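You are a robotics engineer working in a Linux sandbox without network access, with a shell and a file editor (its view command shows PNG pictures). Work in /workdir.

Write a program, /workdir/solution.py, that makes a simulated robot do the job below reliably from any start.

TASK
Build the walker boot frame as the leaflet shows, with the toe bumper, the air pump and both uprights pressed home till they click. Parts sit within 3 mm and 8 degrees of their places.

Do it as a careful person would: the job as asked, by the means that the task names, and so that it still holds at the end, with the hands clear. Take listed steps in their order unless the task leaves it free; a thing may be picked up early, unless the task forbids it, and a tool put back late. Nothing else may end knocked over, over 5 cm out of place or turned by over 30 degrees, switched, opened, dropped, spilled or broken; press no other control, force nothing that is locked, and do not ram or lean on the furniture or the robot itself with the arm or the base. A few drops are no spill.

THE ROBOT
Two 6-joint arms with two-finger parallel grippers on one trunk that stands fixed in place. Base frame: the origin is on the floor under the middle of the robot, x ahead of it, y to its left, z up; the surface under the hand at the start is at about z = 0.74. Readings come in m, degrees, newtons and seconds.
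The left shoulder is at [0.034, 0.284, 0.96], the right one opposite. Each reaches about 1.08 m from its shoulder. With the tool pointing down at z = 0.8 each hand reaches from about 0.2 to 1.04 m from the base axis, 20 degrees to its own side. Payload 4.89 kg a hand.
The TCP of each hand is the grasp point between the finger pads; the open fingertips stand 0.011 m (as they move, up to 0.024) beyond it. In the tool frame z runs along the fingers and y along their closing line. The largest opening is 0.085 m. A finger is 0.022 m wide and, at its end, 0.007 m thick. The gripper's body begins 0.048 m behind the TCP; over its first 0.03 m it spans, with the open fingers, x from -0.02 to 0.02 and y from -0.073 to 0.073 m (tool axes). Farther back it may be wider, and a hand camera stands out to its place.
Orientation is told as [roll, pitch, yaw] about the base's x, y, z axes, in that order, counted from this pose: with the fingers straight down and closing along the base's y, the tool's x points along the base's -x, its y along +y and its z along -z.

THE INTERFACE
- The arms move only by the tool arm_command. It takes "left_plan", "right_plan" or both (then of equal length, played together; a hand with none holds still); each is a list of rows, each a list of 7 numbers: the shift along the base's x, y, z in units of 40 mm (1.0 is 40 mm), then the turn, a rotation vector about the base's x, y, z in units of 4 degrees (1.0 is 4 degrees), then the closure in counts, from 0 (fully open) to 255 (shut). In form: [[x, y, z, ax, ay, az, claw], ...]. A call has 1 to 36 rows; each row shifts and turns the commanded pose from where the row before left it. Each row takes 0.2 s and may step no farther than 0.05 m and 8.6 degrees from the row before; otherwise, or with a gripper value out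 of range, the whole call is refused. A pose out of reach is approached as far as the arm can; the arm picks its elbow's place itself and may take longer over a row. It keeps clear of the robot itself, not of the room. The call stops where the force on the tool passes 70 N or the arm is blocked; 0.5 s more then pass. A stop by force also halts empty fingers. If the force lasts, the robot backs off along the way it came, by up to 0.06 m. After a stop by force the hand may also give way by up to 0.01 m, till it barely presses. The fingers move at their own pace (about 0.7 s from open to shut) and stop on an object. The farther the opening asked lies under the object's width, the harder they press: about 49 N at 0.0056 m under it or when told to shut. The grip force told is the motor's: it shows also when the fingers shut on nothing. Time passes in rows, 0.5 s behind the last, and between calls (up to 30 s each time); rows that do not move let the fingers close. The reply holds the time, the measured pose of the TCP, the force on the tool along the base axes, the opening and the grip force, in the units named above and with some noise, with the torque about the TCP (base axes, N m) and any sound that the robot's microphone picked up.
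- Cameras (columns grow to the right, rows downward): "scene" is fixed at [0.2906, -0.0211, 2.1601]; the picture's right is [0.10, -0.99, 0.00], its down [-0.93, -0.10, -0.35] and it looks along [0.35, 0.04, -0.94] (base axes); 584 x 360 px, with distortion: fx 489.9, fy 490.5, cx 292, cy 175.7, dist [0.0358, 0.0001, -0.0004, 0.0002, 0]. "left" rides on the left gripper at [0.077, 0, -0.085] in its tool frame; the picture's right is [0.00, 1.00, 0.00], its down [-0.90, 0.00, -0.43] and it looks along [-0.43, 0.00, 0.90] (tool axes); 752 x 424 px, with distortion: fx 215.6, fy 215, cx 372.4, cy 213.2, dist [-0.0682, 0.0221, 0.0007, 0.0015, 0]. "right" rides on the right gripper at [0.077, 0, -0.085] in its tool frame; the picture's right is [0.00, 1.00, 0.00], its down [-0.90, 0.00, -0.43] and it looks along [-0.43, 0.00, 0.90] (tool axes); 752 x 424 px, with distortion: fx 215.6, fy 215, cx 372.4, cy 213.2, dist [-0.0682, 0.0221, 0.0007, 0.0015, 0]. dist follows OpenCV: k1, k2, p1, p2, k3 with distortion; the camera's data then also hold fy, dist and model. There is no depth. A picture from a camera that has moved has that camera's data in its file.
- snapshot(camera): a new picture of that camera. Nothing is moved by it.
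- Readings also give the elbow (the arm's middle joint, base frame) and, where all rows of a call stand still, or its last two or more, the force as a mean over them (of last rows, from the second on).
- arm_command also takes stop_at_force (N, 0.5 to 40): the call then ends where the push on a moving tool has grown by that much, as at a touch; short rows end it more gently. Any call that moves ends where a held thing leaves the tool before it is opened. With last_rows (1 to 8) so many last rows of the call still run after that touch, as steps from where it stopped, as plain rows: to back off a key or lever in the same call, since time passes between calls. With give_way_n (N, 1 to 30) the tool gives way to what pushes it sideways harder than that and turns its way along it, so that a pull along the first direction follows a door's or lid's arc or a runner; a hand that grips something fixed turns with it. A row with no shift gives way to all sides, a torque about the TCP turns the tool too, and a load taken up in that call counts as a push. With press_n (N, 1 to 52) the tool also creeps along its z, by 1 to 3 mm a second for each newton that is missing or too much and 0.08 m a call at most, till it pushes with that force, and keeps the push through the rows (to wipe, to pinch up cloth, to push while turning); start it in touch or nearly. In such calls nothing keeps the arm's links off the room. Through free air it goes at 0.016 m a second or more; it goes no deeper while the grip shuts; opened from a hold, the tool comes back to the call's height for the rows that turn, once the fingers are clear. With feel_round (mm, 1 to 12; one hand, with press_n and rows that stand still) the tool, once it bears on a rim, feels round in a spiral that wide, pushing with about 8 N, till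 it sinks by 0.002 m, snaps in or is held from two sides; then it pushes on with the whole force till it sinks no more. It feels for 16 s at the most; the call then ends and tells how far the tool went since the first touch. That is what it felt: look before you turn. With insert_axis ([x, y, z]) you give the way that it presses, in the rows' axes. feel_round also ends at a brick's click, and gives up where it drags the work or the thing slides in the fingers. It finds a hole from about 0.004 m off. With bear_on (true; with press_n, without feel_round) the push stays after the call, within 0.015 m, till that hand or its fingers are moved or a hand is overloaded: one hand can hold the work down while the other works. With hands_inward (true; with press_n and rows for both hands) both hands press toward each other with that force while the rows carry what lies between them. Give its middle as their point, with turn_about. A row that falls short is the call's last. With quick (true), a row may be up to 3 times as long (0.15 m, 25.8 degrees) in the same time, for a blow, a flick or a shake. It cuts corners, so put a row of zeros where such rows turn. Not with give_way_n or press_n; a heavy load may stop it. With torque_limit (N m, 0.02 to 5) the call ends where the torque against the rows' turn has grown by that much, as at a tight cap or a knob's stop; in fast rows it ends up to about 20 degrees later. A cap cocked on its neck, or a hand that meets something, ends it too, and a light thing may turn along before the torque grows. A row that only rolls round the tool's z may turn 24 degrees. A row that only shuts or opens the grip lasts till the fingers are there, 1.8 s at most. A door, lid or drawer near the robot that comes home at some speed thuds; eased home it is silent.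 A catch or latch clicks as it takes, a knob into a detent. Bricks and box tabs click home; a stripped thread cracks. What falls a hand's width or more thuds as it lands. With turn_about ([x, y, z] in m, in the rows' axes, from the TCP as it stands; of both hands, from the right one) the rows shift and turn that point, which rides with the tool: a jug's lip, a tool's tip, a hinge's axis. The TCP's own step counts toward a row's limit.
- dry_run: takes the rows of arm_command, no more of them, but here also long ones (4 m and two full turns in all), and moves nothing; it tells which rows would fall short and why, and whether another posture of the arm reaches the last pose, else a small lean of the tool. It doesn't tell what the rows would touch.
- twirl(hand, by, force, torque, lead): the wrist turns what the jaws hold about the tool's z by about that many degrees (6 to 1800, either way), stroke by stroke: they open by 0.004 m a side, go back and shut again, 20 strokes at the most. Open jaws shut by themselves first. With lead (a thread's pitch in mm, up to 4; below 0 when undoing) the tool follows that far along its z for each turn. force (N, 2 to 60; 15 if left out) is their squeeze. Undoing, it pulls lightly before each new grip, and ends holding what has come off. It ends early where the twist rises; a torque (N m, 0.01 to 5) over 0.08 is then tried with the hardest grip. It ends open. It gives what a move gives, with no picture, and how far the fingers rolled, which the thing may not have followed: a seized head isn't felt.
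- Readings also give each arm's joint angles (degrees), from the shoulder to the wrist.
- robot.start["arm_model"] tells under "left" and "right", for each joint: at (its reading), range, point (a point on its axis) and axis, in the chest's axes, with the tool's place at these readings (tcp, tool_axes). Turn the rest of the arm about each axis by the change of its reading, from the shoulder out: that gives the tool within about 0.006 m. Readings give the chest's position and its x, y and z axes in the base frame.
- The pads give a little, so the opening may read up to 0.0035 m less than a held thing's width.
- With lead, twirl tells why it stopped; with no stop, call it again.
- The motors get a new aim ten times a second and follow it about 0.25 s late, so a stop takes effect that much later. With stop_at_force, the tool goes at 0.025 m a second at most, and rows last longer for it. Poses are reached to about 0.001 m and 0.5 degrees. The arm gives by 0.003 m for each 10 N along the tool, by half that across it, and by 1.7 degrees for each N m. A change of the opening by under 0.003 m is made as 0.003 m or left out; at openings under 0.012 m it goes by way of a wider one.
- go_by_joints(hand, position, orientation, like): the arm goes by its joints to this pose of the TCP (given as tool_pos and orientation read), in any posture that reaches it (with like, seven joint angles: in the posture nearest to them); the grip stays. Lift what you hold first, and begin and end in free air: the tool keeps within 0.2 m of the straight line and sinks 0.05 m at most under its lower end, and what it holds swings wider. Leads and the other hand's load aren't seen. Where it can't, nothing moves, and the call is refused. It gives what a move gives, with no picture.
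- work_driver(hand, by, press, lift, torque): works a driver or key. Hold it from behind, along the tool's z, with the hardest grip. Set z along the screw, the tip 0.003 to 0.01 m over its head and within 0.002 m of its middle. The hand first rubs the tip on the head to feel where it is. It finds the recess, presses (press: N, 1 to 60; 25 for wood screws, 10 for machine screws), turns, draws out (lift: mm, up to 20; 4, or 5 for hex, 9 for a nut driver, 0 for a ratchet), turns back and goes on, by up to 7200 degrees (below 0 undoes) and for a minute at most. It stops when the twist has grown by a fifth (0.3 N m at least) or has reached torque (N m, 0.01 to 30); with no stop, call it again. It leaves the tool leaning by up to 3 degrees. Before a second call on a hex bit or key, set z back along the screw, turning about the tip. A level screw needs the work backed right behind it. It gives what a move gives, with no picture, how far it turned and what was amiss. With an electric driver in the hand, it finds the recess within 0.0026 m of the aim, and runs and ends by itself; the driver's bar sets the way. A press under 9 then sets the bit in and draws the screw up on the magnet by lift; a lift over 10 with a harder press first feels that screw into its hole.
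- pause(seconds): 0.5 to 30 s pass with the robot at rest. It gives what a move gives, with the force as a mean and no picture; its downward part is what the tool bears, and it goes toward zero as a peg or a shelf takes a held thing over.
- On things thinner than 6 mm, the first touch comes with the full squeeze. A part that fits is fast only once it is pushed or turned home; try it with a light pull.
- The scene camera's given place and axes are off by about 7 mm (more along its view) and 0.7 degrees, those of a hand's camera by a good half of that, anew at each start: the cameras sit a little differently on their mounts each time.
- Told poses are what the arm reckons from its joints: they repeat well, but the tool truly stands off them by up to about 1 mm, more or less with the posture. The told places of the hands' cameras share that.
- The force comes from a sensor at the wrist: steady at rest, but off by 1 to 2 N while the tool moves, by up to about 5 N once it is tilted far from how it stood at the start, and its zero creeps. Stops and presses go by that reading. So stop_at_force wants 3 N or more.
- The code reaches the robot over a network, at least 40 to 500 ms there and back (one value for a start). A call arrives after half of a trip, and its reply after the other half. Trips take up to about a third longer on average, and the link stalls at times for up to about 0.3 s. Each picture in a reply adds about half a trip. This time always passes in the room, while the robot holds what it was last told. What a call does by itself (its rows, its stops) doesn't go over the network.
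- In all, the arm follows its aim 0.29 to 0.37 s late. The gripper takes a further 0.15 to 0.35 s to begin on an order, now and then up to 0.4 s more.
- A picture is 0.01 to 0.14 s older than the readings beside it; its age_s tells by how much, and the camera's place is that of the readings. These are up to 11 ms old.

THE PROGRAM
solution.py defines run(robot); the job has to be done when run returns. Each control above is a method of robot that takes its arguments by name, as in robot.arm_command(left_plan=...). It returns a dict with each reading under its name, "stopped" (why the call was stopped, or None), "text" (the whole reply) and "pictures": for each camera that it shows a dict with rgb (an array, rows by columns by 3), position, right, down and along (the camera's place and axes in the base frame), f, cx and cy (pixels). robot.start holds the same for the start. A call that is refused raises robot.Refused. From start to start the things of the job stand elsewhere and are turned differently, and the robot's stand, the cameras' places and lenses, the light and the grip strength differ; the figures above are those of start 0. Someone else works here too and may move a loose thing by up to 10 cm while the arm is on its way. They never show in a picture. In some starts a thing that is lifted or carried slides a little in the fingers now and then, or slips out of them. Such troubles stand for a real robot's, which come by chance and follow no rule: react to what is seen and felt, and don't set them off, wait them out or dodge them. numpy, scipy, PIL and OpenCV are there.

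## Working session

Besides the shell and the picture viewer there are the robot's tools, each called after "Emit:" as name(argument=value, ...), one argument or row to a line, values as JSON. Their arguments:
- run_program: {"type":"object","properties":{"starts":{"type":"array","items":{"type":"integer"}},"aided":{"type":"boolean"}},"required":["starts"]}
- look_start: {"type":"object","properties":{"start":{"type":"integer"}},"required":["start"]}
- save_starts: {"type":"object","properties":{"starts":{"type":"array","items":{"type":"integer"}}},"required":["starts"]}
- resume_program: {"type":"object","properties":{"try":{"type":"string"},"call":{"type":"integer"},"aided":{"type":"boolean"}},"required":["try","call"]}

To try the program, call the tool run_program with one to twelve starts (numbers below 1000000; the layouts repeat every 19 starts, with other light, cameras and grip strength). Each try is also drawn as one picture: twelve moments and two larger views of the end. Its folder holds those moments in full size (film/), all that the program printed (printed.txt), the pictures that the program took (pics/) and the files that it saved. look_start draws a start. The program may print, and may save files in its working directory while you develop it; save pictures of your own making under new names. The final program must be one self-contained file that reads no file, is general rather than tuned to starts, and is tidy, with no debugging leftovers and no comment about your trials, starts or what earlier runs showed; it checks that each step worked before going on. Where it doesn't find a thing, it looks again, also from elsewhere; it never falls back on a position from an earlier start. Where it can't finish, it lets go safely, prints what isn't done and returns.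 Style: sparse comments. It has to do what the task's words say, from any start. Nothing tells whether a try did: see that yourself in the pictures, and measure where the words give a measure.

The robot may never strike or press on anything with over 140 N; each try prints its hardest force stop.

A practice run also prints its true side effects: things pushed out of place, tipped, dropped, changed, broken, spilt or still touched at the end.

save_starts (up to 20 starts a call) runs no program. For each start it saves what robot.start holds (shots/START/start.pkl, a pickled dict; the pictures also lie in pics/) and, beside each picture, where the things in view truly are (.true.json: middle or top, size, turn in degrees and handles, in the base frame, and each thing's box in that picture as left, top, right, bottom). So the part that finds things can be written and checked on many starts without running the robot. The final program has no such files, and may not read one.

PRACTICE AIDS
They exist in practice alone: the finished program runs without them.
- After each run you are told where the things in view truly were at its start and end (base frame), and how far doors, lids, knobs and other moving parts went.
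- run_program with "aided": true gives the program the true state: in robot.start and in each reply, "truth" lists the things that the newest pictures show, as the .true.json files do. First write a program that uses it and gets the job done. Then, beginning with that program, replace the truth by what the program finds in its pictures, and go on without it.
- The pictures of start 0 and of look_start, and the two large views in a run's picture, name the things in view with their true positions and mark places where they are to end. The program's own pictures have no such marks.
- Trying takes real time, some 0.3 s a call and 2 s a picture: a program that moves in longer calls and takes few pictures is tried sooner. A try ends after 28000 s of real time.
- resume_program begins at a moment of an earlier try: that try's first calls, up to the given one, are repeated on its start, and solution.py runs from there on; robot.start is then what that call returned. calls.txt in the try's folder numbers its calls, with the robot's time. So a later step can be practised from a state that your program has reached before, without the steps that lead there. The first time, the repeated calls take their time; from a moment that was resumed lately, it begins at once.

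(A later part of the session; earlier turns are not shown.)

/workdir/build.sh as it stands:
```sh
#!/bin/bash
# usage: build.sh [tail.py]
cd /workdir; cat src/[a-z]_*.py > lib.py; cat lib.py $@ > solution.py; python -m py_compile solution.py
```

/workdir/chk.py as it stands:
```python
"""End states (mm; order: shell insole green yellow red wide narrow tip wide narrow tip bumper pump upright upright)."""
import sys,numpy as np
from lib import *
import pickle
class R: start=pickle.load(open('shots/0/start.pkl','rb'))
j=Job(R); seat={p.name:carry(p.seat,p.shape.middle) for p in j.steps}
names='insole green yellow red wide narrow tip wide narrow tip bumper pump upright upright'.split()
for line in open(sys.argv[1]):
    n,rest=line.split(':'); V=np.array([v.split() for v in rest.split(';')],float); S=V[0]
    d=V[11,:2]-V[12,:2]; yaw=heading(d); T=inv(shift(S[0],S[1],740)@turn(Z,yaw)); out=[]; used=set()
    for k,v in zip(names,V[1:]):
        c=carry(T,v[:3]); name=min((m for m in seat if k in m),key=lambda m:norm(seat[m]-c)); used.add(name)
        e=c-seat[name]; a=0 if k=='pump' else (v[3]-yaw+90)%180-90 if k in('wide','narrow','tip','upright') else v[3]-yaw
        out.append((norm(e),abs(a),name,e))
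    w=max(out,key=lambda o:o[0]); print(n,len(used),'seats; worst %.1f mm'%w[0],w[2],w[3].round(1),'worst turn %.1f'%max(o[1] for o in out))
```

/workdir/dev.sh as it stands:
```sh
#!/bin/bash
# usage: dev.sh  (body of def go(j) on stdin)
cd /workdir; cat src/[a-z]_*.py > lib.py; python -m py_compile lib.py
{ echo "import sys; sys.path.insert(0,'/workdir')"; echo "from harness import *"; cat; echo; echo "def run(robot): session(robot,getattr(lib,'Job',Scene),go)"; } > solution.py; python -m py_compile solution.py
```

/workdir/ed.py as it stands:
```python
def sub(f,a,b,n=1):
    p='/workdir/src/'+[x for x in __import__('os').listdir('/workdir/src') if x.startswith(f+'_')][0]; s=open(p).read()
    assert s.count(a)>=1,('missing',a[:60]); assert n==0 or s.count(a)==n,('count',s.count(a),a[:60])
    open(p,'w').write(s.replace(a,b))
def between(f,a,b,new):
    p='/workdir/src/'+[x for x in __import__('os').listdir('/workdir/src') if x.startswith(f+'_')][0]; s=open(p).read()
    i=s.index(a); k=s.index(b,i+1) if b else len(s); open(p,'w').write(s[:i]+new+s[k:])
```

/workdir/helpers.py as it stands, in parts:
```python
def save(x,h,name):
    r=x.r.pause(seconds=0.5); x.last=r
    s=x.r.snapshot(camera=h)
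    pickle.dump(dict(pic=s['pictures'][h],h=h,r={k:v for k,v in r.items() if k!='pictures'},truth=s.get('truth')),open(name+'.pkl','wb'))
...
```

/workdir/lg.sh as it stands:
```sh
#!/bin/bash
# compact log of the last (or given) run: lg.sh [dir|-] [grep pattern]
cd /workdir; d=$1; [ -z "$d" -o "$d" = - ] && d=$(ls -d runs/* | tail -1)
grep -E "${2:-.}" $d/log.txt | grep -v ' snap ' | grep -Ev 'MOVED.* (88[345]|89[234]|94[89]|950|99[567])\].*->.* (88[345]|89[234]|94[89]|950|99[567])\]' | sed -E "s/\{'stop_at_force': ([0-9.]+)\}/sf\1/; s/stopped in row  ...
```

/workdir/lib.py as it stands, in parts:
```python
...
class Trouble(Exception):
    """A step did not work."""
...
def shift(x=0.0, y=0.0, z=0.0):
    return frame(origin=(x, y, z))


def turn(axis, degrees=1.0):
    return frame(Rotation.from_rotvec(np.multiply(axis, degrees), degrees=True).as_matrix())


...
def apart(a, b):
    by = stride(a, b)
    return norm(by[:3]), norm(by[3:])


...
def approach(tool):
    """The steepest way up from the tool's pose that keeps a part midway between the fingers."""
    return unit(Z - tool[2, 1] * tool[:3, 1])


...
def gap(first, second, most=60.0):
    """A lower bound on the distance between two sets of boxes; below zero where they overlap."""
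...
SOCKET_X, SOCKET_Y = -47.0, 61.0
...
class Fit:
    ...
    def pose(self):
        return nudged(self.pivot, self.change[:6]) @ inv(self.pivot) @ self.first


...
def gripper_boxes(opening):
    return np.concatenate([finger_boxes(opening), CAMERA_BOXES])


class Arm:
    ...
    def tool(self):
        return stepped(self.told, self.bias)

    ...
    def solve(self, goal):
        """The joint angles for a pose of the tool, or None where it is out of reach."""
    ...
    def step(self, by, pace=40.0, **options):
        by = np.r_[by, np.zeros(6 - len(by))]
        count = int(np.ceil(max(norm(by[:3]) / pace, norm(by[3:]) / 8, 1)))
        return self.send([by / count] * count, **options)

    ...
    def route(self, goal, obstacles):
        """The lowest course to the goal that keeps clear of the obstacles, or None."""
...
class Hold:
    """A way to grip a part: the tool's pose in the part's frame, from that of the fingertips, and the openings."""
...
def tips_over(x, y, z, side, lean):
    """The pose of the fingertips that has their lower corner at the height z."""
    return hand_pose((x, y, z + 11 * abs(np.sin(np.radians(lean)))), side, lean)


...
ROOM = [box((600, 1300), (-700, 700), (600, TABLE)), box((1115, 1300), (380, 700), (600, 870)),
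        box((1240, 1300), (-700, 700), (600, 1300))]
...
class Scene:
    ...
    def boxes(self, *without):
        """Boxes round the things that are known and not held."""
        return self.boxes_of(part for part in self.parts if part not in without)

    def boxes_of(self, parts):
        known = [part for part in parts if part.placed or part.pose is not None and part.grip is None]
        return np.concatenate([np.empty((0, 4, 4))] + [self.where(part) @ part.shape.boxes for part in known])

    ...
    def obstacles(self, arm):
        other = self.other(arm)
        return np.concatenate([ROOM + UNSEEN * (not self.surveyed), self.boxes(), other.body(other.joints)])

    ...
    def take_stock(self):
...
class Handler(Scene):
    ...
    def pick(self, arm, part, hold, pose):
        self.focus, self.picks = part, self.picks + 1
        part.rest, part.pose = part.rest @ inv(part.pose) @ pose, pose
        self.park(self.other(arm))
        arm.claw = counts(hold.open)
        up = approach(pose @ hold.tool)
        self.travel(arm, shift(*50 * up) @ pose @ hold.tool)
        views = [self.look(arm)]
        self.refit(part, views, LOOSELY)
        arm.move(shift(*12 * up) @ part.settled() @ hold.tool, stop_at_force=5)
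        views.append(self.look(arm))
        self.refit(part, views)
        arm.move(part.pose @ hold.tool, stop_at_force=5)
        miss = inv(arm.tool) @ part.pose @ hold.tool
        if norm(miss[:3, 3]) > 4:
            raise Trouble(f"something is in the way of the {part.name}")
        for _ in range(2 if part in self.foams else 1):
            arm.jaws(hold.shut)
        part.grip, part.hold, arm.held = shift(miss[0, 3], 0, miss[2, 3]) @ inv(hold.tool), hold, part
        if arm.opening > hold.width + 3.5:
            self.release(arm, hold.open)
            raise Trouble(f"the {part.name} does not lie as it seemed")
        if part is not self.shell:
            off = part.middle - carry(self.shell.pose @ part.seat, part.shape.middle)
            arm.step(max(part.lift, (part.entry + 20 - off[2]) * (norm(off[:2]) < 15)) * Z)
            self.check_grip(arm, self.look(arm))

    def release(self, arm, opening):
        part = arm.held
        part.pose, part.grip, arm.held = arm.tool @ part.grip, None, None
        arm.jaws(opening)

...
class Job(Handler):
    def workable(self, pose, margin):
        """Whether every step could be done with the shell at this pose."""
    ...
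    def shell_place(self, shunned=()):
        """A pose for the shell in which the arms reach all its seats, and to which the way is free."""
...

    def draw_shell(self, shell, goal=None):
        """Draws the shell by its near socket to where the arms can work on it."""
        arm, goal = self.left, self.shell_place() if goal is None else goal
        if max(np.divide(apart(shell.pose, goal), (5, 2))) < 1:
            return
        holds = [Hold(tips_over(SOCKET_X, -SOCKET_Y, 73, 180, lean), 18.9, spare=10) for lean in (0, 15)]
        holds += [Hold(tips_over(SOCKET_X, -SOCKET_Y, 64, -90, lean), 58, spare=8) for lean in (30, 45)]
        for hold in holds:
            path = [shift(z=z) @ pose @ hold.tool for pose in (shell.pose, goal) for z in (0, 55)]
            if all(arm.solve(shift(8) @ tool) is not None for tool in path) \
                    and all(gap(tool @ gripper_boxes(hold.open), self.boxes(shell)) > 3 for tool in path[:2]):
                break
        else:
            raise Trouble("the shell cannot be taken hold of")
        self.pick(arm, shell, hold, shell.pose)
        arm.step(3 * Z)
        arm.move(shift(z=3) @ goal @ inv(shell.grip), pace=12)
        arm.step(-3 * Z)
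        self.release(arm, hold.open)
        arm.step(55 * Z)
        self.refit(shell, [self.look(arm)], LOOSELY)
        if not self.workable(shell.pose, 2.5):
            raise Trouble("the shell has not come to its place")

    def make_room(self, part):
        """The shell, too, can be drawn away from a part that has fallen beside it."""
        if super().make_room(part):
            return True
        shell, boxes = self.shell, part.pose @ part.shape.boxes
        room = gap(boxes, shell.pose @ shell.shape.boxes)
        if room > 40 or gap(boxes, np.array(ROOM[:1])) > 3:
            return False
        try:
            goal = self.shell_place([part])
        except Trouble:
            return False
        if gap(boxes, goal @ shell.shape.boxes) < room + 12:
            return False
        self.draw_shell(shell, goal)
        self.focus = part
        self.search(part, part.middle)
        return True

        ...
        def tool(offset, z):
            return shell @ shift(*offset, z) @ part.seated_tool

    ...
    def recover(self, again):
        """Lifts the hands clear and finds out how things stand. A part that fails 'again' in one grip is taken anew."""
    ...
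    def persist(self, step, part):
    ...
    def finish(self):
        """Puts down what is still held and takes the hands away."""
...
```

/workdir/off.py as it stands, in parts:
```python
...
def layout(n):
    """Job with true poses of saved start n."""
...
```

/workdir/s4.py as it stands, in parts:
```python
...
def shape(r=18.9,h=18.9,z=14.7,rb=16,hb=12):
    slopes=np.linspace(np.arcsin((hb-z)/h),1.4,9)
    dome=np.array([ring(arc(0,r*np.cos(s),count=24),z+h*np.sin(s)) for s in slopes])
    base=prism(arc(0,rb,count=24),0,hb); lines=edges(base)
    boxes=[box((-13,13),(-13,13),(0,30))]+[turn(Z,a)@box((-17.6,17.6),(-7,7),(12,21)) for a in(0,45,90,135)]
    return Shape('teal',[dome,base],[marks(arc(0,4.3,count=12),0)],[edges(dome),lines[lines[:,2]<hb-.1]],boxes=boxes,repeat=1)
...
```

```bash
cd /workdir && cat > e051.txt <<'E'
1066: 895 80 787 -78;896 74 776 -78;885 123 784 -78;883 136 793 -78;880 149 802 -78;944 139 884 -78;944 139 949 103;944 138 996 103;826 112 884 -77;825 112 949 103;825 113 996 102;926 -64 790 -79;863 223 817 0;825 112 893 -78;944 139 893 -77
1067: 904 80 787 -78;905 74 776 -79;895 123 784 -78;893 136 793 -79;890 149 802 -79;835 113 884 -79;955 137 949 102;955 137 996 102;955 137 884 102;835 112 949 -79;835 113 996 102;934 -65 790 -79;875 223 817 0;955 138 893 -79;835 113 893 -78
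1068: 895 79 787 -79;895 72 776 -80;886 122 784 -80;884 135 793 -80;881 149 802 -79;945 136 884 101;826 113 949 101;946 136 996 101;826 113 884 -79;945 137 949 -79;825 113 996 101;922 -66 790 -79;867 223 817 0;826 113 893 -79;946 136 893 -79
1069: 893 81 787 -78;894 74 776 -79;884 124 784 -79;881 137 793 -79;879 150 802 -78;823 113 884 -78;943 139 949 102;824 113 996 102;943 139 884 -78;824 114 949 102;943 140 996 -78;923 -64 790 -78;863 224 817 0;943 139 893 -78;824 114 893 -78
1070: 895 80 787 -79;895 73 776 -79;886 122 784 -79;883 135 793 -79;881 148 802 -79;826 112 884 -79;946 138 949 102;945 137 996 102;945 137 884 102;825 113 949 102;826 112 996 102;924 -65 790 -78;866 223 817 0;945 137 893 -78;826 113 893 -78
1071: 894 80 787 -79;895 73 776 -79;885 123 784 -79;882 135 793 -79;880 149 802 -79;825 113 884 -78;945 137 949 101;945 137 996 101;944 137 884 -79;826 113 949 101;825 113 996 -78;923 -65 790 -79;865 223 817 0;825 113 893 -79;945 137 892 -78
1072: 894 79 787 -78;896 72 776 -78;886 122 784 -78;882 135 793 -78;880 148 802 -79;944 137 884 102;825 113 949 102;825 112 996 102;825 113 884 -78;945 137 949 102;945 137 996 102;924 -65 790 -80;865 223 817 0;825 112 893 -78;945 137 893 -78
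1073: 895 82 787 -78;896 76 776 -78;886 125 784 -78;883 138 793 -78;880 151 802 -78;826 115 884 -78;826 115 949 -78;826 115 996 102;945 141 884 103;945 141 949 102;945 141 996 102;926 -62 790 -78;864 225 817 0;825 115 893 -78;945 141 893 -78
1074: 893 80 787 -78;895 74 776 -78;884 123 784 -78;881 136 793 -78;878 149 802 -78;823 113 884 -78;823 113 949 -78;824 112 996 102;943 139 884 -77;943 139 949 103;943 138 996 103;925 -64 790 -78;862 223 817 0;824 113 893 -77;943 139 893 -77
1075: 894 80 787 -78;895 74 776 -78;885 123 784 -78;882 137 793 -78;879 149 802 -78;824 113 884 -78;944 138 949 102;824 114 996 102;944 139 884 102;824 113 949 102;944 139 996 102;924 -64 790 -78;863 224 817 0;944 138 893 -78;824 113 893 -78
E
python chk.py e051.txt; cmp solution.py runs/051_start1074/solution.py && echo same; head -3 runs/051_start1074/calls.txt | cut -c1-250; for d in runs/051_*; do echo $d snap $(grep -o snap[^s] $d/calls.txt | wc -l) pop $(grep -o pop $d/calls.txt | wc -l) thud $(grep -o thud $d/calls.txt | wc -l) left $(grep -c 'left the tool' $d/calls.txt); done
```

```text
1066 14 seats; worst 1.2 mm far tip [ 0.9 -0.7 -0.5] worst turn 1.4
1067 14 seats; worst 1.9 mm near narrow guide [ 1.8 -0.2 -0.5] worst turn 0.6
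1068 14 seats; worst 1.6 mm near tip [ 0.5 -1.4 -0.5] worst turn 0.8
1069 14 seats; worst 1.8 mm near wide guide [ 1.4 -1.  -0.5] worst turn 0.8
1070 14 seats; worst 2.1 mm near wide guide [ 2.  -0.3 -0.5] worst turn 0.6
1071 14 seats; worst 1.7 mm yellow wedge [ 1.3 -0.9 -0.5] worst turn 0.6
1072 14 seats; worst 1.3 mm insole [ 1.2  0.6 -0. ] worst turn 1.6
1073 14 seats; worst 0.7 mm near wide guide [ 0.2  0.5 -0.5] worst turn 0.8
1074 14 seats; worst 1.2 mm far tip [ 1.1  0.3 -0.5] worst turn 0.6
1075 14 seats; worst 1.0 mm near tip [-0.8 -0.4 -0.5] worst turn 0.0
same
1 3.0 s arm_command
2 4.9 s arm_command
3 5.0 s snapshot
runs/051_start1066 snap 0 pop 0 thud 0 left 0
runs/051_start1067 snap 0 pop 0 thud 0 left 0
runs/051_start1068 snap 0 pop 0 thud 0 left 0
runs/051_start1069 snap 0 pop 0 thud 0 left 0
runs/051_start1070 snap 0 pop 0 thud 0 left 0
runs/051_start1071 snap 0 pop 0 thud 0 left 0
runs/051_start1072 snap 0 pop 0 thud 0 left 0
runs/051_start1073 snap 0 pop 0 thud 0 left 0
runs/051_start1074 snap 0 pop 0 thud 0 left 0
runs/051_start1075 snap 0 pop 0 thud 0 left 0
```

View /workdir/runs/051_start1074/film.png

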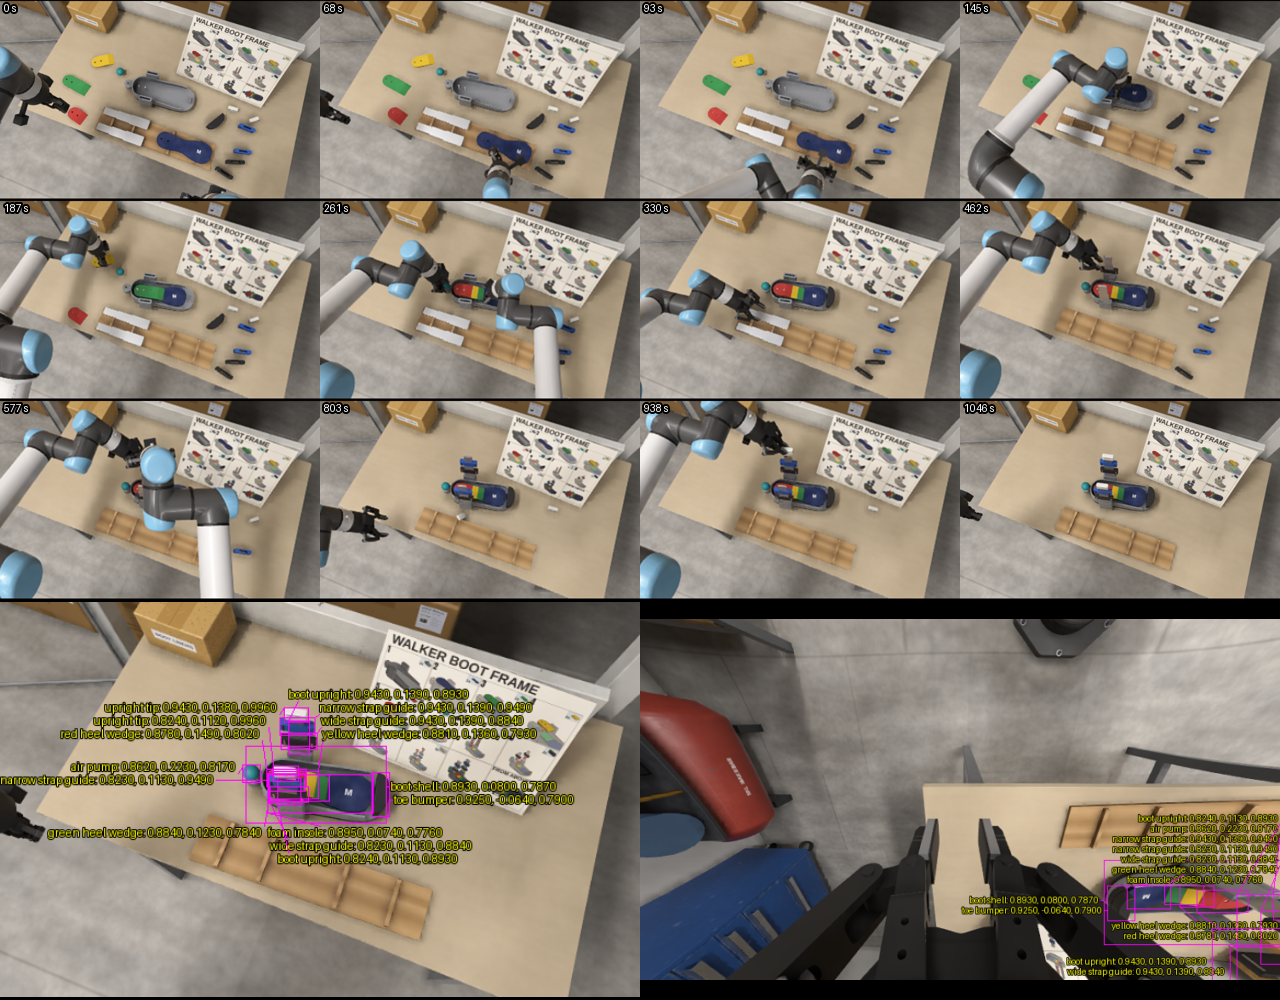

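```bash
cd /workdir && export OMP_NUM_THREADS=1 && python - <<'E'
from ed import *
between('h','''    def draw_shell(self, shell, goal=None):''','''        self.pick(arm, shell, hold, shell.pose)
''','''    def shell_hold(self, goal):
        """A grip on the near socket with which the left arm can draw the shell to the goal."""
        shell = self.shell
        holds = [Hold(tips_over(SOCKET_X, -SOCKET_Y, 73, 180, lean), 18.9, spare=10) for lean in (0, 15)]
        holds += [Hold(tips_over(SOCKET_X, -SOCKET_Y, 64, -90, lean), 58, spare=8) for lean in (30, 45)]
        for hold in holds:
            path = [shift(z=z) @ pose @ hold.tool for pose in (shell.pose, goal) for z in (0, 55)]
            if all(self.left.solve(shift(8) @ tool) is not None for tool in path) \\
                    and all(gap(tool @ gripper_boxes(hold.open), self.boxes(shell)) > 3 for tool in path[:2]):
                return hold
        raise Trouble("the shell cannot be taken hold of")

    def draw_shell(self, shell, goal=None):
        """Draws the shell to where the arms can work on it."""
        arm, goal = self.left, self.shell_place() if goal is None else goal
        if max(np.divide(apart(shell.pose, goal), (5, 2))) < 1:
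            return
        hold = self.shell_hold(goal)
''')
sub('h','''            goal = self.shell_place([part])
''','''            goal = self.shell_place([part])
            self.shell_hold(goal)
''')
E
./build.sh; sed -n '/def shell_hold/,/def touch/p' src/h_job.py; cat > p11.py <<'E'
import off,sys
from lib import *
j=off.layout(10); j.shell.pose=j.shell_place()
for k,p in enumerate(j.steps):
    out=[]
    for side,z,w,sp,leans in ((180,73,18.9,10,(0,15)),(-90,64,58,8,(30,45))):
        for lean in leans:
            h=Hold(tips_over(SOCKET_X,-SOCKET_Y,z,side,lean),w,spare=sp)
            path=[shift(z=z)@j.shell.pose@h.tool for z in (0,55)]
            out.append('%s%3.0f'%('R' if all(j.left.solve(shift(8)@t) is not None for t in path) else '-',min(gap(t@gripper_boxes(h.open),j.boxes(j.shell)) for t in path)))
    print('before',p.name.ljust(18),out); p.placed=True
E
python p11.py
```

```text
    def shell_hold(self, goal):
        """A grip on the near socket with which the left arm can draw the shell to the goal."""
        shell = self.shell
        holds = [Hold(tips_over(SOCKET_X, -SOCKET_Y, 73, 180, lean), 18.9, spare=10) for lean in (0, 15)]
        holds += [Hold(tips_over(SOCKET_X, -SOCKET_Y, 64, -90, lean), 58, spare=8) for lean in (30, 45)]
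        for hold in holds:
            path = [shift(z=z) @ pose @ hold.tool for pose in (shell.pose, goal) for z in (0, 55)]
            if all(self.left.solve(shift(8) @ tool) is not None for tool in path) \
                    and all(gap(tool @ gripper_boxes(hold.open), self.boxes(shell)) > 3 for tool in path[:2]):
                return hold
        raise Trouble("the shell cannot be taken hold of")

    def draw_shell(self, shell, goal=None):
        """Draws the shell to where the arms can work on it."""
        arm, goal = self.left, self.shell_place() if goal is None else goal
        if max(np.divide(apart(shell.pose, goal), (5, 2))) < 1:
            return
        hold = self.shell_hold(goal)
        self.pick(arm, shell, hold, shell.pose)
        arm.step(3 * Z)
        arm.move(shift(z=3) @ goal @ inv(shell.grip), pace=12)
        arm.step(-3 * Z)
        self.release(arm, hold.open)
        arm.step(55 * Z)
        self.refit(shell, [self.look(arm)], LOOSELY)
        if not self.workable(shell.pose, 2.5):
            raise Trouble("the shell has not come to its place")

    def make_room(self, part):
        """The shell, too, can be drawn away from a part that has fallen beside it."""
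        if super().make_room(part):
            return True
        shell, boxes = self.shell, part.pose @ part.shape.boxes
        room = gap(boxes, shell.pose @ shell.shape.boxes)
        if room > 40 or gap(boxes, np.array(ROOM[:1])) > 3:
            return False
        try:
            goal = self.shell_place([part])
            self.shell_hold(goal)
        except Trouble:
            return False
        if gap(boxes, goal @ shell.shape.boxes) < room + 12:
            return False
        self.draw_shell(shell, goal)
        self.focus = part
        self.search(part, part.middle)
        return True

    def touch(self, arm, pose, opening=0, rise=25):
before insole             ['R 51', 'R 51', 'R 53', 'R 56']
before green wedge        ['R 35', 'R 35', 'R 39', 'R 40']
before yellow wedge       ['R 26', 'R 26', 'R 38', 'R 40']
before red wedge          ['R 17', 'R 17', 'R 30', 'R 37']
before pump               ['R  8', 'R  8', 'R 25', 'R 30']
before bumper             ['R  8', 'R  8', 'R 25', 'R 30']
before far upright        ['R  8', 'R  8', 'R 25', 'R 30']
before near upright       ['R  8', 'R  8', 'R 25', 'R 30']
before far wide guide     ['R-41', 'R-22', 'R -1', 'R 15']
before near wide guide    ['R-41', 'R-22', 'R -1', 'R 15']
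before far narrow guide   ['R-41', 'R-22', 'R -1', 'R -0']
before near narrow guide  ['R-41', 'R-22', 'R -1', 'R -0']
before far tip            ['R-41', 'R-35', 'R -1', 'R -0']
before near tip           ['R-41', 'R-35', 'R -1', 'R -0']
```

```bash
cd /workdir && export OMP_NUM_THREADS=1 && cat > p11.py <<'E'
import off,sys
from lib import *
j=off.layout(10); j.shell.pose=j.shell_place()
for p in j.steps[:-1]: p.placed=True
for y in (0,3,5):
  for z in (64,56):
    out=[]
    for lean in (45,50,55,60):
        h=Hold(tips_over(SOCKET_X,-SOCKET_Y-y,z,-90,lean),58,spare=8)
        path=[shift(z=z)@j.shell.pose@h.tool for z in (0,55)]
        out.append('%d:%s%3.0f %3.0f s%3.0f t%3.0f'%(lean,'R' if all(j.left.solve(shift(8)@t) is not None for t in path) else '-',*[gap(t@gripper_boxes(h.open),j.boxes(j.shell)) for t in path],gap(path[0]@gripper_boxes(h.open),j.boxes_of([j.shell])),gap(path[0]@gripper_boxes(h.open),np.array(ROOM[:1]))))
    print(y,z,out)
E
python p11.py; grep -l "(\[-47.1 -61" runs/*/log.txt 2>/dev/null | head -3; grep -h ">> pick left shell" runs/*/log.txt | sort | uniq -c; grep -h "MOVED.*shell" runs/*/log.txt | head -20 | cut -c1-150
```

```text
0 64 ['45:R 15  -0 s  8 t 60', '50:R 15  -0 s  8 t 60', '55:R 15  -0 s  8 t 60', '60:R 15  -0 s  8 t 51']
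0 56 ['45:R 15  -0 s  8 t 59', '50:R 15  -0 s  8 t 59', '55:R 15  -0 s  8 t 53', '60:R 15  -0 s  8 t 43']
3 64 ['45:R 15  -0 s  8 t 60', '50:R 15  -0 s  8 t 60', '55:R 15  -0 s  8 t 60', '60:R 15  -0 s  8 t 51']
3 56 ['45:R 15  -0 s  8 t 59', '50:R 15  -0 s  8 t 59', '55:R 15  -0 s  8 t 53', '60:R 15  -0 s  8 t 43']
5 64 ['45:R 15  -0 s  8 t 60', '50:R 15  -0 s  8 t 60', '55:R 15  -0 s  8 t 60', '60:R 15  -0 s  8 t 51']
5 56 ['45:R 15  -0 s  8 t 59', '50:R 15  -0 s  8 t 59', '55:R 15  -0 s  8 t 53', '60:R 15  -0 s  8 t 43']
      7 >> pick left shell [-47.0 -61.0 97.4][180.0 0.0 180.0]
     79 >> pick left shell [-47.0 -61.0 97.4][180.0 0.0 180.0] 
      1 >> pick left shell [-47.0 -70.8 86.4][180.0 30.0 -90.0] 
      1 >> pick left shell [-53.3 -61.0 99.4][180.0 15.0 180.0] 
   truth MOVED boot shell [904 36 787]-102/0 -> [895 80 788]-78/0
   truth MOVED boot shell [914 89 787]-96/0 -> [904 81 788]-78/0
   truth MOVED boot shell [939 53 787]-100/0 -> [894 80 787]-78/0
   truth MOVED boot shell [912 71 787]-83/0 -> [895 81 788]-78/0
   truth MOVED boot shell [871 34 787]-92/0 -> [895 80 788]-78/0
   truth MOVED boot shell [888 70 787]-85/0 -> [895 80 788]-78/0
   truth MOVED boot shell [915 62 787]-97/0 -> [896 81 788]-78/0
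   truth MOVED boot shell [871 34 787]-92/0 -> [896 80 788]-78/0
   truth MOVED boot shell [904 36 787]-102/0 -> [894 79 787]-78/0
   truth MOVED boot shell [871 34 787]-92/0 -> [894 81 788]-78/0
   truth MOVED boot shell [912 67 787]-102/0 -> [894 81 788]-78/0
   truth MOVED boot shell [903 81 787]-88/0 -> [895 81 788]-78/0
   truth MOVED boot shell [916 76 787]-76/0 -> [894 82 788]-78/0
   truth MOVED boot shell [901 79 787]-84/0 -> [896 81 788]-78/0
   truth MOVED boot shell [937 58 787]-95/0 -> [895 81 788]-78/0
   truth MOVED boot shell [932 47 787]-82/0 -> [893 80 788]-78/0
   truth MOVED boot shell [927 85 787]-84/0 -> [896 82 787]-78/0
```

```bash
cd /workdir && export OMP_NUM_THREADS=1 && python - <<'E'
from ed import *
sub('h','58, spare=8) for lean in (30, 45)]','58, spare=13) for lean in (30, 45)]')
E
./build.sh; cat > p11.py <<'E'
import off,sys
from lib import *
for n in (10,3):
  j=off.layout(n); j.shell.pose=j.shell_place()
  for p in j.steps:
    try: h=j.shell_hold(shift(0,-45)@j.shell.pose); r='lean %.0f open %d shell gap %.1f'%(np.degrees(np.arccos(-h.tool[2,2])),h.open,gap(j.shell.pose@h.tool@gripper_boxes(h.open),j.boxes_of([j.shell])))
    except Trouble as e: r=str(e)
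    if j.steps.index(p)>6: print(n,'before',p.name.ljust(18),r)
    p.placed=True
E
python p11.py; cat > late.txt <<'E'
def go(j):
    lib.print=lambda *a: log('!!',*a)
    j.take_stock(); j.persist(j.draw_shell,j.shell); save(j,'shell')
    for p in j.steps:
        j.persist(j.fit_part,p); j.shell.shape.colour+=' '+p.shape.colour; save(j,p.name)
        by={'near upright':(0,-45),'near wide guide':(0,30),'far tip':(0,-45)}.get(p.name)
        if by:
            goal=shift(895+by[0],80+by[1],740)@turn(Z,-78)
            try:
                ok=j.workable(goal,3); log('!! FORCED DRAW',by,ok,'clicks',j.clicks)
                if ok: j.draw_shell(j.shell,goal)
                log('!! drawn, clicks',j.clicks)
            except Trouble as e:
                log('!! DRAW TROUBLE',e); j.recover(False)
    save(j,''); log('END'); j.finish(); print('missing',[p.name for p in j.steps if not p.placed])
E
./dev.sh < late.txt
```

```text
10 before near upright       lean 0 open 39 shell gap 10.5
10 before far wide guide     lean 45 open 84 shell gap 13.5
10 before near wide guide    lean 45 open 84 shell gap 13.5
10 before far narrow guide   lean 45 open 84 shell gap 13.5
10 before near narrow guide  lean 45 open 84 shell gap 13.5
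10 before far tip            lean 45 open 84 shell gap 13.5
10 before near tip           lean 45 open 84 shell gap 13.5
3 before near upright       lean 0 open 39 shell gap 10.5
3 before far wide guide     lean 45 open 84 shell gap 13.5
3 before near wide guide    lean 45 open 84 shell gap 13.5
3 before far narrow guide   lean 45 open 84 shell gap 13.5
3 before near narrow guide  lean 45 open 84 shell gap 13.5
3 before far tip            lean 45 open 84 shell gap 13.5
3 before near tip           lean 45 open 84 shell gap 13.5
```

Emit:
run_program(
  starts=[1069,1073],
  aided=true,
)

```text
start 1069: the program ran to its end; ended at 1805 s after 706 calls; force stops 1, the hardest at 83 N; side effects: none; picture: runs/052_start1069/film.png
truly, at the start (base frame, m): boot shell middle [0.939, 0.053, 0.787], turned -100.0 degrees; foam insole middle [0.706, -0.113, 0.762], turned -92.0 degrees; green heel wedge middle [0.803, 0.413, 0.744], turned -111.0 degrees; yellow heel wedge middle [0.966, 0.407, 0.744], turned -86.0 degrees; red heel wedge middle [0.689, 0.422, 0.744], turned -95.0 degrees; wide strap guide middle [0.677, -0.304, 0.754], turned -88.0 degrees; narrow strap guide middle [0.831, -0.298, 0.754], turned -101.0 degrees; upright tip middle [1.013, -0.281, 0.752], turned -84.0 degrees; wide strap guide middle [0.758, -0.31, 0.754], turned -89.0 degrees; narrow strap guide middle [0.889, -0.275, 0.754], turned -66.0 degrees; upright tip middle [0.958, -0.372, 0.752], turned -74.0 degrees; toe bumper middle [0.897, -0.185, 0.758], turned -75.0 degrees; air pump middle [0.932, 0.296, 0.757], turned -64.0 degrees; boot upright middle [0.677, 0.169, 0.761], turned -2.0 degrees; boot upright middle [0.753, 0.166, 0.761], turned -2.0 degrees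; boot parts board middle [0.71, 0.02, 0.749], turned -92.0 degrees
truly, at the end (base frame, m): boot shell middle [0.907, 0.127, 0.787], turned -83.0 degrees; foam insole middle [0.907, 0.12, 0.776], turned -83.0 degrees; green heel wedge middle [0.901, 0.17, 0.784], turned -83.0 degrees; yellow heel wedge middle [0.899, 0.184, 0.793], turned -83.0 degrees; red heel wedge middle [0.898, 0.197, 0.802], turned -83.0 degrees; wide strap guide middle [0.677, -0.304, 0.754], turned -88.0 degrees; narrow strap guide middle [0.831, -0.298, 0.754], turned -101.0 degrees; upright tip middle [1.013, -0.281, 0.752], turned -84.0 degrees; wide strap guide middle [0.755, -0.3, 0.754], turned -89.0 degrees; narrow strap guide middle [0.889, -0.275, 0.754], turned -66.0 degrees; upright tip middle [0.958, -0.372, 0.752], turned -74.0 degrees; toe bumper middle [0.925, -0.019, 0.79], turned -83.0 degrees; air pump middle [0.889, 0.272, 0.817], turned -148.0 degrees; boot upright middle [0.962, 0.181, 0.893], turned -83.0 degrees; boot upright middle [0.762, -0.412, 0.759], turned -173.0 degrees; boot parts board middle [0.71, 0.02, 0.749], turned -92.0 degrees
Trouble(f"the {part.name} could not be put in its place")
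lib.Trouble: the far wide guide could not be put in its place

start 1073: the program ran to its end; ended at 963 s after 551 calls; force stops 0; side effects: none; picture: runs/052_start1073/film.png
truly, at the start (base frame, m): boot shell middle [0.916, 0.076, 0.787], turned -76.0 degrees; foam insole middle [0.717, -0.102, 0.762], turned -89.0 degrees; green heel wedge middle [0.794, 0.416, 0.744], turned -83.0 degrees; yellow heel wedge middle [0.916, 0.412, 0.744], turned -94.0 degrees; red heel wedge middle [0.679, 0.428, 0.744], turned -97.0 degrees; wide strap guide middle [0.658, -0.303, 0.754], turned -98.0 degrees; narrow strap guide middle [0.814, -0.333, 0.754], turned -72.0 degrees; upright tip middle [1.013, -0.297, 0.752], turned -106.0 degrees; wide strap guide middle [0.839, -0.202, 0.754], turned -88.0 degrees; narrow strap guide middle [0.892, -0.27, 0.754], turned -107.0 degrees; upright tip middle [0.937, -0.382, 0.752], turned -96.0 degrees; toe bumper middle [0.95, -0.18, 0.758], turned -63.0 degrees; air pump middle [0.865, 0.298, 0.757], turned -64.0 degrees; boot upright middle [0.672, 0.177, 0.761], turned 1.0 degrees; boot upright middle [0.748, 0.179, 0.761], turned 1.0 degrees; boot parts board middle [0.714, 0.031, 0.749], turned -89.0 degrees
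truly, at the end (base frame, m): boot shell middle [0.891, 0.035, 0.787], turned -78.0 degrees; foam insole middle [0.892, 0.029, 0.776], turned -78.0 degrees; green heel wedge middle [0.882, 0.078, 0.784], turned -78.0 degrees; yellow heel wedge middle [0.879, 0.091, 0.793], turned -78.0 degrees; red heel wedge middle [0.877, 0.104, 0.802], turned -78.0 degrees; wide strap guide middle [0.822, 0.068, 0.884], turned -78.0 degrees; narrow strap guide middle [0.821, 0.068, 0.949], turned -78.0 degrees; upright tip middle [0.822, 0.068, 0.996], turned -78.0 degrees; wide strap guide middle [0.941, 0.093, 0.884], turned 102.0 degrees; narrow strap guide middle [0.941, 0.093, 0.949], turned 102.0 degrees; upright tip middle [0.941, 0.093, 0.996], turned 102.0 degrees; toe bumper middle [0.921, -0.109, 0.79], turned -79.0 degrees; air pump middle [0.861, 0.178, 0.817], turned 159.0 degrees; boot upright middle [0.822, 0.068, 0.893], turned -78.0 degrees; boot upright middle [0.941, 0.093, 0.893], turned -78.0 degrees
missing []
```

```bash
cd /workdir && W=165 ./lg.sh runs/052_start1069 . | sed -n '/checkpoint near upright/,$p' | head -48; echo ======; W=150 ./lg.sh runs/052_start1073 '!!|heard|pick left shell|checkpoint (near up|near wide|far tip)' | sed -n '/checkpoint near upright/,$p' | head -30
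```

```text
== checkpoint near upright call 264
!! FORCED DRAW (0, -45) True clicks 4
>> pick left shell [-47.0 -74.8 85.6][180.0 45.0 -90.0] 
#265 t438.5 L n3 [32.0 7.0 -72.2] c3 -> [812.2 109.8 875.3] F[0 -0.5 -1.4] w84.0 g0.1 
 truth AT boot upright [825.0 112.0 893.0] -78/0
 fit[refit] shell v[266] sup0.79 n266 tinge0.99 d[0.42 0.67 -0.59 -0.01 0.04 0.26 0] [895.7 79.8 739.4][0 0 -77.9]
#267 t441.2 L n1 [0.1 -0.4 -37.1] c3 sf5 -> [812.3 109.8 838.0] F[0.1 -1.2 -1.6] w84.0 g0.0 
 fit[refit] shell v[266, 268] sup0.81 n446 tinge0.99 d[-0.13 -0.17 -0.45 -0.07 -0.07 -0.14 0] [895.7 79.6 739.6][0.1 -0.1 -78.1]
#269 t442.9 L n1 [-0.1 0.4 -12.9] c3 sf5 -> [812.2 109.6 825.1] F[0.2 -0.8 -1.5] w84.0 g0.0 
#270 t445.7 L n3 [0 0.0 0] c105 -> [812.1 109.9 825.0] F[0.2 -0.3 -0.9] w58.0 g50.6 
#271 t446.7 L n1 [0 0.0 3.0] c105 -> [812.8 109.6 825.9] F[1.3 -1.3 -7.0] w58.0 g50.5 
#272 t448.4 L n4 [-1.3 -44.4 2.8] c105 -> [810.8 65.7 830.5] F[0.3 0.8 -8.6] w58.0 g50.4 
#273 t449.4 L n1 [0 0.0 -3.0] c105 -> [810.3 65.9 828.2] F[-1.8 -0.4 -6.4] w58.0 g49.3 
#274 t451.3 L n3 [0 0.0 0] c3 -> [811.2 65.3 827.7] F[0 -0.8 -2.0] w84.3 g0.0 
#275 t452.5 L n2 [0 0.0 55.0] c3 -> [811.4 65.3 882.5] F[0.1 -1.0 -2.3] w84.3 g0.0 
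 truth AT boot shell [890.0 35.0 787.0] -78/0
 truth AT foam insole [892.0 28.0 776.0] -78/0
 truth AT green heel wedge [881.0 78.0 784.0] -78/0
 truth AT yellow heel wedge [878.0 91.0 793.0] -78/0
 truth AT red heel wedge [876.0 104.0 802.0] -77/0
 truth AT toe bumper [921.0 -109.0 790.0] -78/0
 truth AT air pump [859.0 178.0 817.0] -143/0
 truth AT boot upright [940.0 93.0 893.0] -77/0
 truth AT boot upright [821.0 67.0 893.0] -78/0
 fit[refit] shell v[276] sup0.51 n264 tinge0.99 d[-1.44 0.28 0.14 -0.74 0.80 0.59 0] [892.3 35.4 740.1][-0.9 -0.6 -77.3]
!! drawn, clicks 4
>> fit_part far wide guide
>> pick left far wide guide [-17.7 0 28.3][180.0 40.0 180.0] 
#277 t460.0 L n29 [-52.5 -359.3 -64.4][-4 14 -99] c171 -> [759.6 -299.7 873.2] F[-0.9 -0.1 6.3] w38.1 g44.8 stopped in row 29 (left hand): the force on the tool pass
!! Trouble: the left arm was stopped: stopped in row 29 (left hand): the force on the tool passed its limit at 83 N (the readings are from after the stop); the comma
>> recover 
#278 t461.0 L n1 [0 0.0 30.0] c171 -> [759.6 -300.4 902.8] F[-0.6 -0.1 -0.1] w38.1 g44.4 
>> check_shell 
#279 t466.2 L n21 [58.7 322.4 179.3][31 28 93] c75 -> [817.7 22.1 1082.7] F[-1.0 -1.1 0.3] w60.0 g0.0 
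 truth AT red heel wedge [873.0 104.0 802.0] -77/0
 truth AT wide strap guide [755.0 -300.0 754.0] -89/0
 truth AT boot upright [762.0 -412.0 759.0] -173/99
#281 t469.4 L n10 [36.1 76.2 -0.4][-1 1 -70] c75 -> [854.0 97.9 1082.7] F[-1.3 -0.4 0.2] w60.0 g0.1 
 fit[refit] shell v[280, 282] sup0.78 n615 tinge0.83 d[-0.97 -0.52 -0.18 -0.01 -0.13 -0.10 0] [890.2 34.4 739.8][0.1 0 -77.6]
>> retrieve far wide guide
>> search far wide guide 
#283 t473.3 L n14 [-294.7 381.9 -82.6][5 9 60] c75 -> [559.6 480.0 999.4] F[-0.6 -0.6 0.7] w60.0 g0.0 
#284 t476.7 R n8 [203.8 169.2 -55.0] c75 -> [763.7 -312.6 946.0] F[0.2 -1.7 0.5] w60.4 g0.1 
 fit[refresh] far wide guide v[285] sup0.85 n88 tinge0.85 d[-2.61 -0.09 -0.23 0 -0.01 0.22 0] [676.3 -305.5 739.8][0 0 92.6]
 fit[refresh] far narrow guide v[285] sup0.86 n120 tinge0.95 d[-0.48 1.23 -0.70 -0.04 -0.10 -0.71 0] [830.6 -298.5 739.3][-0.1 0 78.8]
 fit[refresh] far narrow guide v[285] sup0.73 n121 tinge0.91 d[0.59 1.52 -0.74 0.02 -0.07 0.09 0] [888.9 -274.9 739.3][-0.1 0 114.6]
 fit[refresh] far tip v[285] sup0.54 n83 tinge0.90 d[-0.64 2.27 -0.16 -0.01 0 0.28 0] [1012.4 -278.9 739.8][0 0 96.4]
 fit[refresh] far tip v[285] sup0.38 n87 tinge0.92 d[-0.42 0.67 -0.02 0.01 0.01 -2.08 0] [958.7 -372.9 740.0][0 0 107.3]
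======
== checkpoint near upright call 286
!! FORCED DRAW (0, -45) True clicks 4
>> pick left shell [-47.0 -74.8 85.6][180.0 45.0 -90.0] 
!! drawn, clicks 4
== checkpoint near wide guide call 365
!! FORCED DRAW (0, 30) True clicks 4
>> pick left shell [-47.0 -74.8 85.6][180.0 45.0 -90.0] 
!! DRAW TROUBLE the left arm finds no free way
!! Trouble: the left arm was stopped: stopped in row 5 (left hand): the held thing left the tool; the commanded pose is now the measured one.
== checkpoint far tip call 511
!! FORCED DRAW (0, -45) True clicks 4
!! drawn, clicks 4
```

View /workdir/runs/052_start1069/film.png

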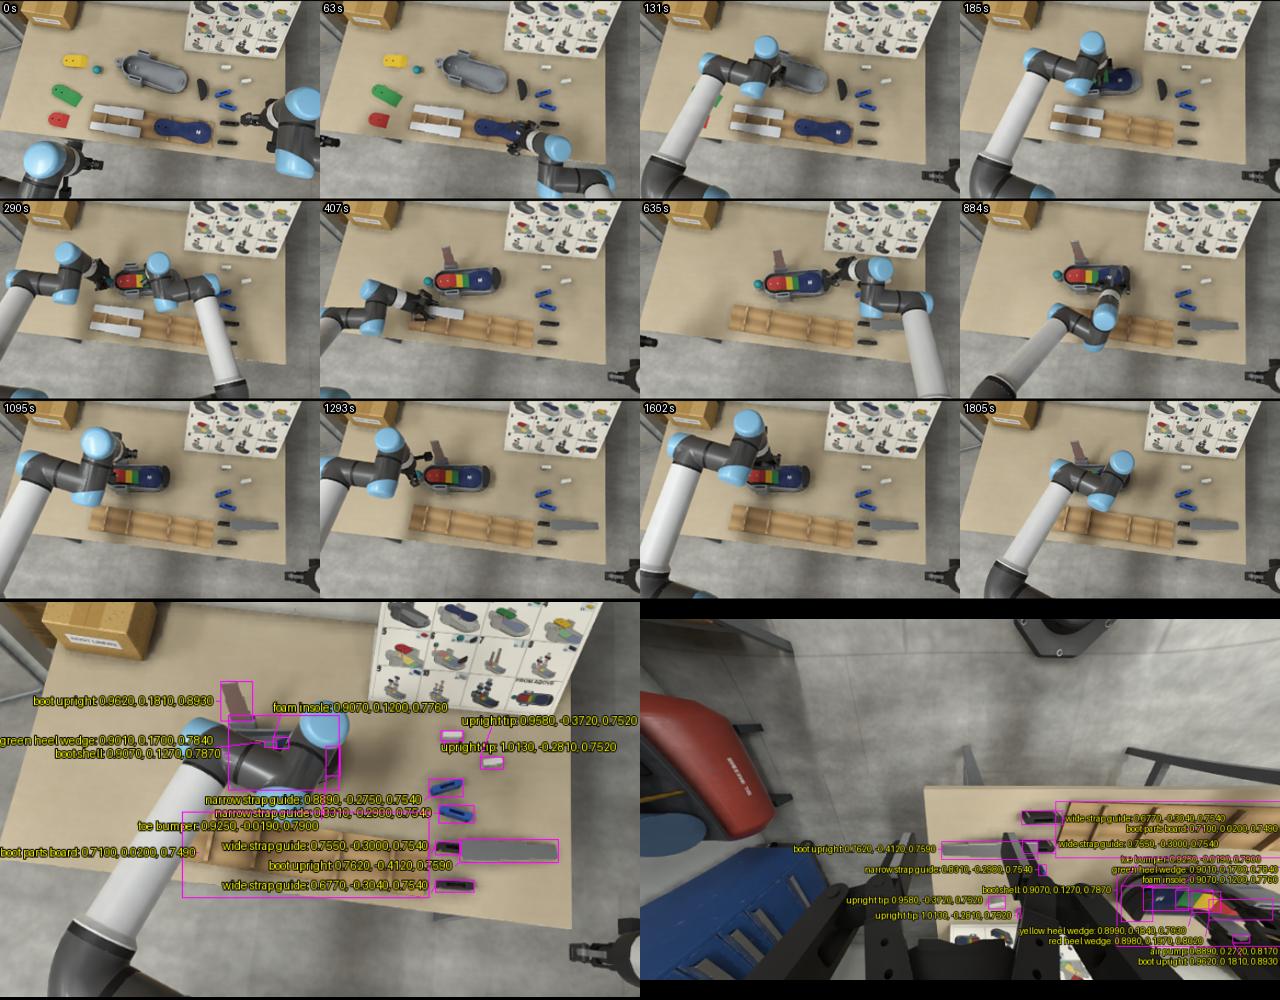

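```bash
cd /workdir && export OMP_NUM_THREADS=1 && python - <<'E'
from ed import *
sub('h','58, spare=13) for lean in (30, 45)]','58, spare=8) for lean in (45, 35)]')
sub('h','path = [shift(z=z) @ pose @ hold.tool for pose in (shell.pose, goal) for z in (0, 55)]','path = [pose @ hold.tool @ shift(z=z) for pose in (shell.pose, goal) for z in (0, -60)]')
sub('h','''        self.release(arm, hold.open)
        arm.step(55 * Z)
''','''        self.release(arm, hold.open)
        arm.step(-60 * arm.tool[:3, 2])
''')
sub('g','''        up = approach(pose @ hold.tool)
        self.travel''','''        up = -(pose @ hold.tool)[:3, 2] if part is self.shell else approach(pose @ hold.tool)
        self.travel''')
E
./build.sh; cat > p11.py <<'E'
import off,sys
from lib import *
j=off.layout(10); j.shell.pose=j.shell_place()
for p in j.steps:
    try:
        h=j.shell_hold(shift(0,-45)@j.shell.pose); T=j.shell.pose@h.tool; a=j.left
        r='lean %.0f open %d'%(np.degrees(np.arccos(-h.tool[2,2])),h.open)+' shut fingers clear after retreat %.0f'%gap(T@shift(z=-60)@gripper_boxes(0),j.boxes())+' route %s'%bool(a.route(T@shift(z=-50),j.obstacles(a)))
    except Trouble as e: r=str(e)
    if j.steps.index(p) in (0,4,7,8,10,12,13): print('before',p.name.ljust(18),r)
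    p.placed=True
E
python p11.py; ./dev.sh < late.txt
```

```text
before insole             lean 0 open 39 shut fingers clear after retreat 39 route True
before pump               lean 0 open 39 shut fingers clear after retreat 39 route True
before near upright       lean 0 open 39 shut fingers clear after retreat 39 route True
before far wide guide     lean 45 open 74 shut fingers clear after retreat 28 route True
before far narrow guide   lean 45 open 74 shut fingers clear after retreat 25 route True
before far tip            lean 45 open 74 shut fingers clear after retreat 25 route True
before near tip           lean 45 open 74 shut fingers clear after retreat 25 route True
```

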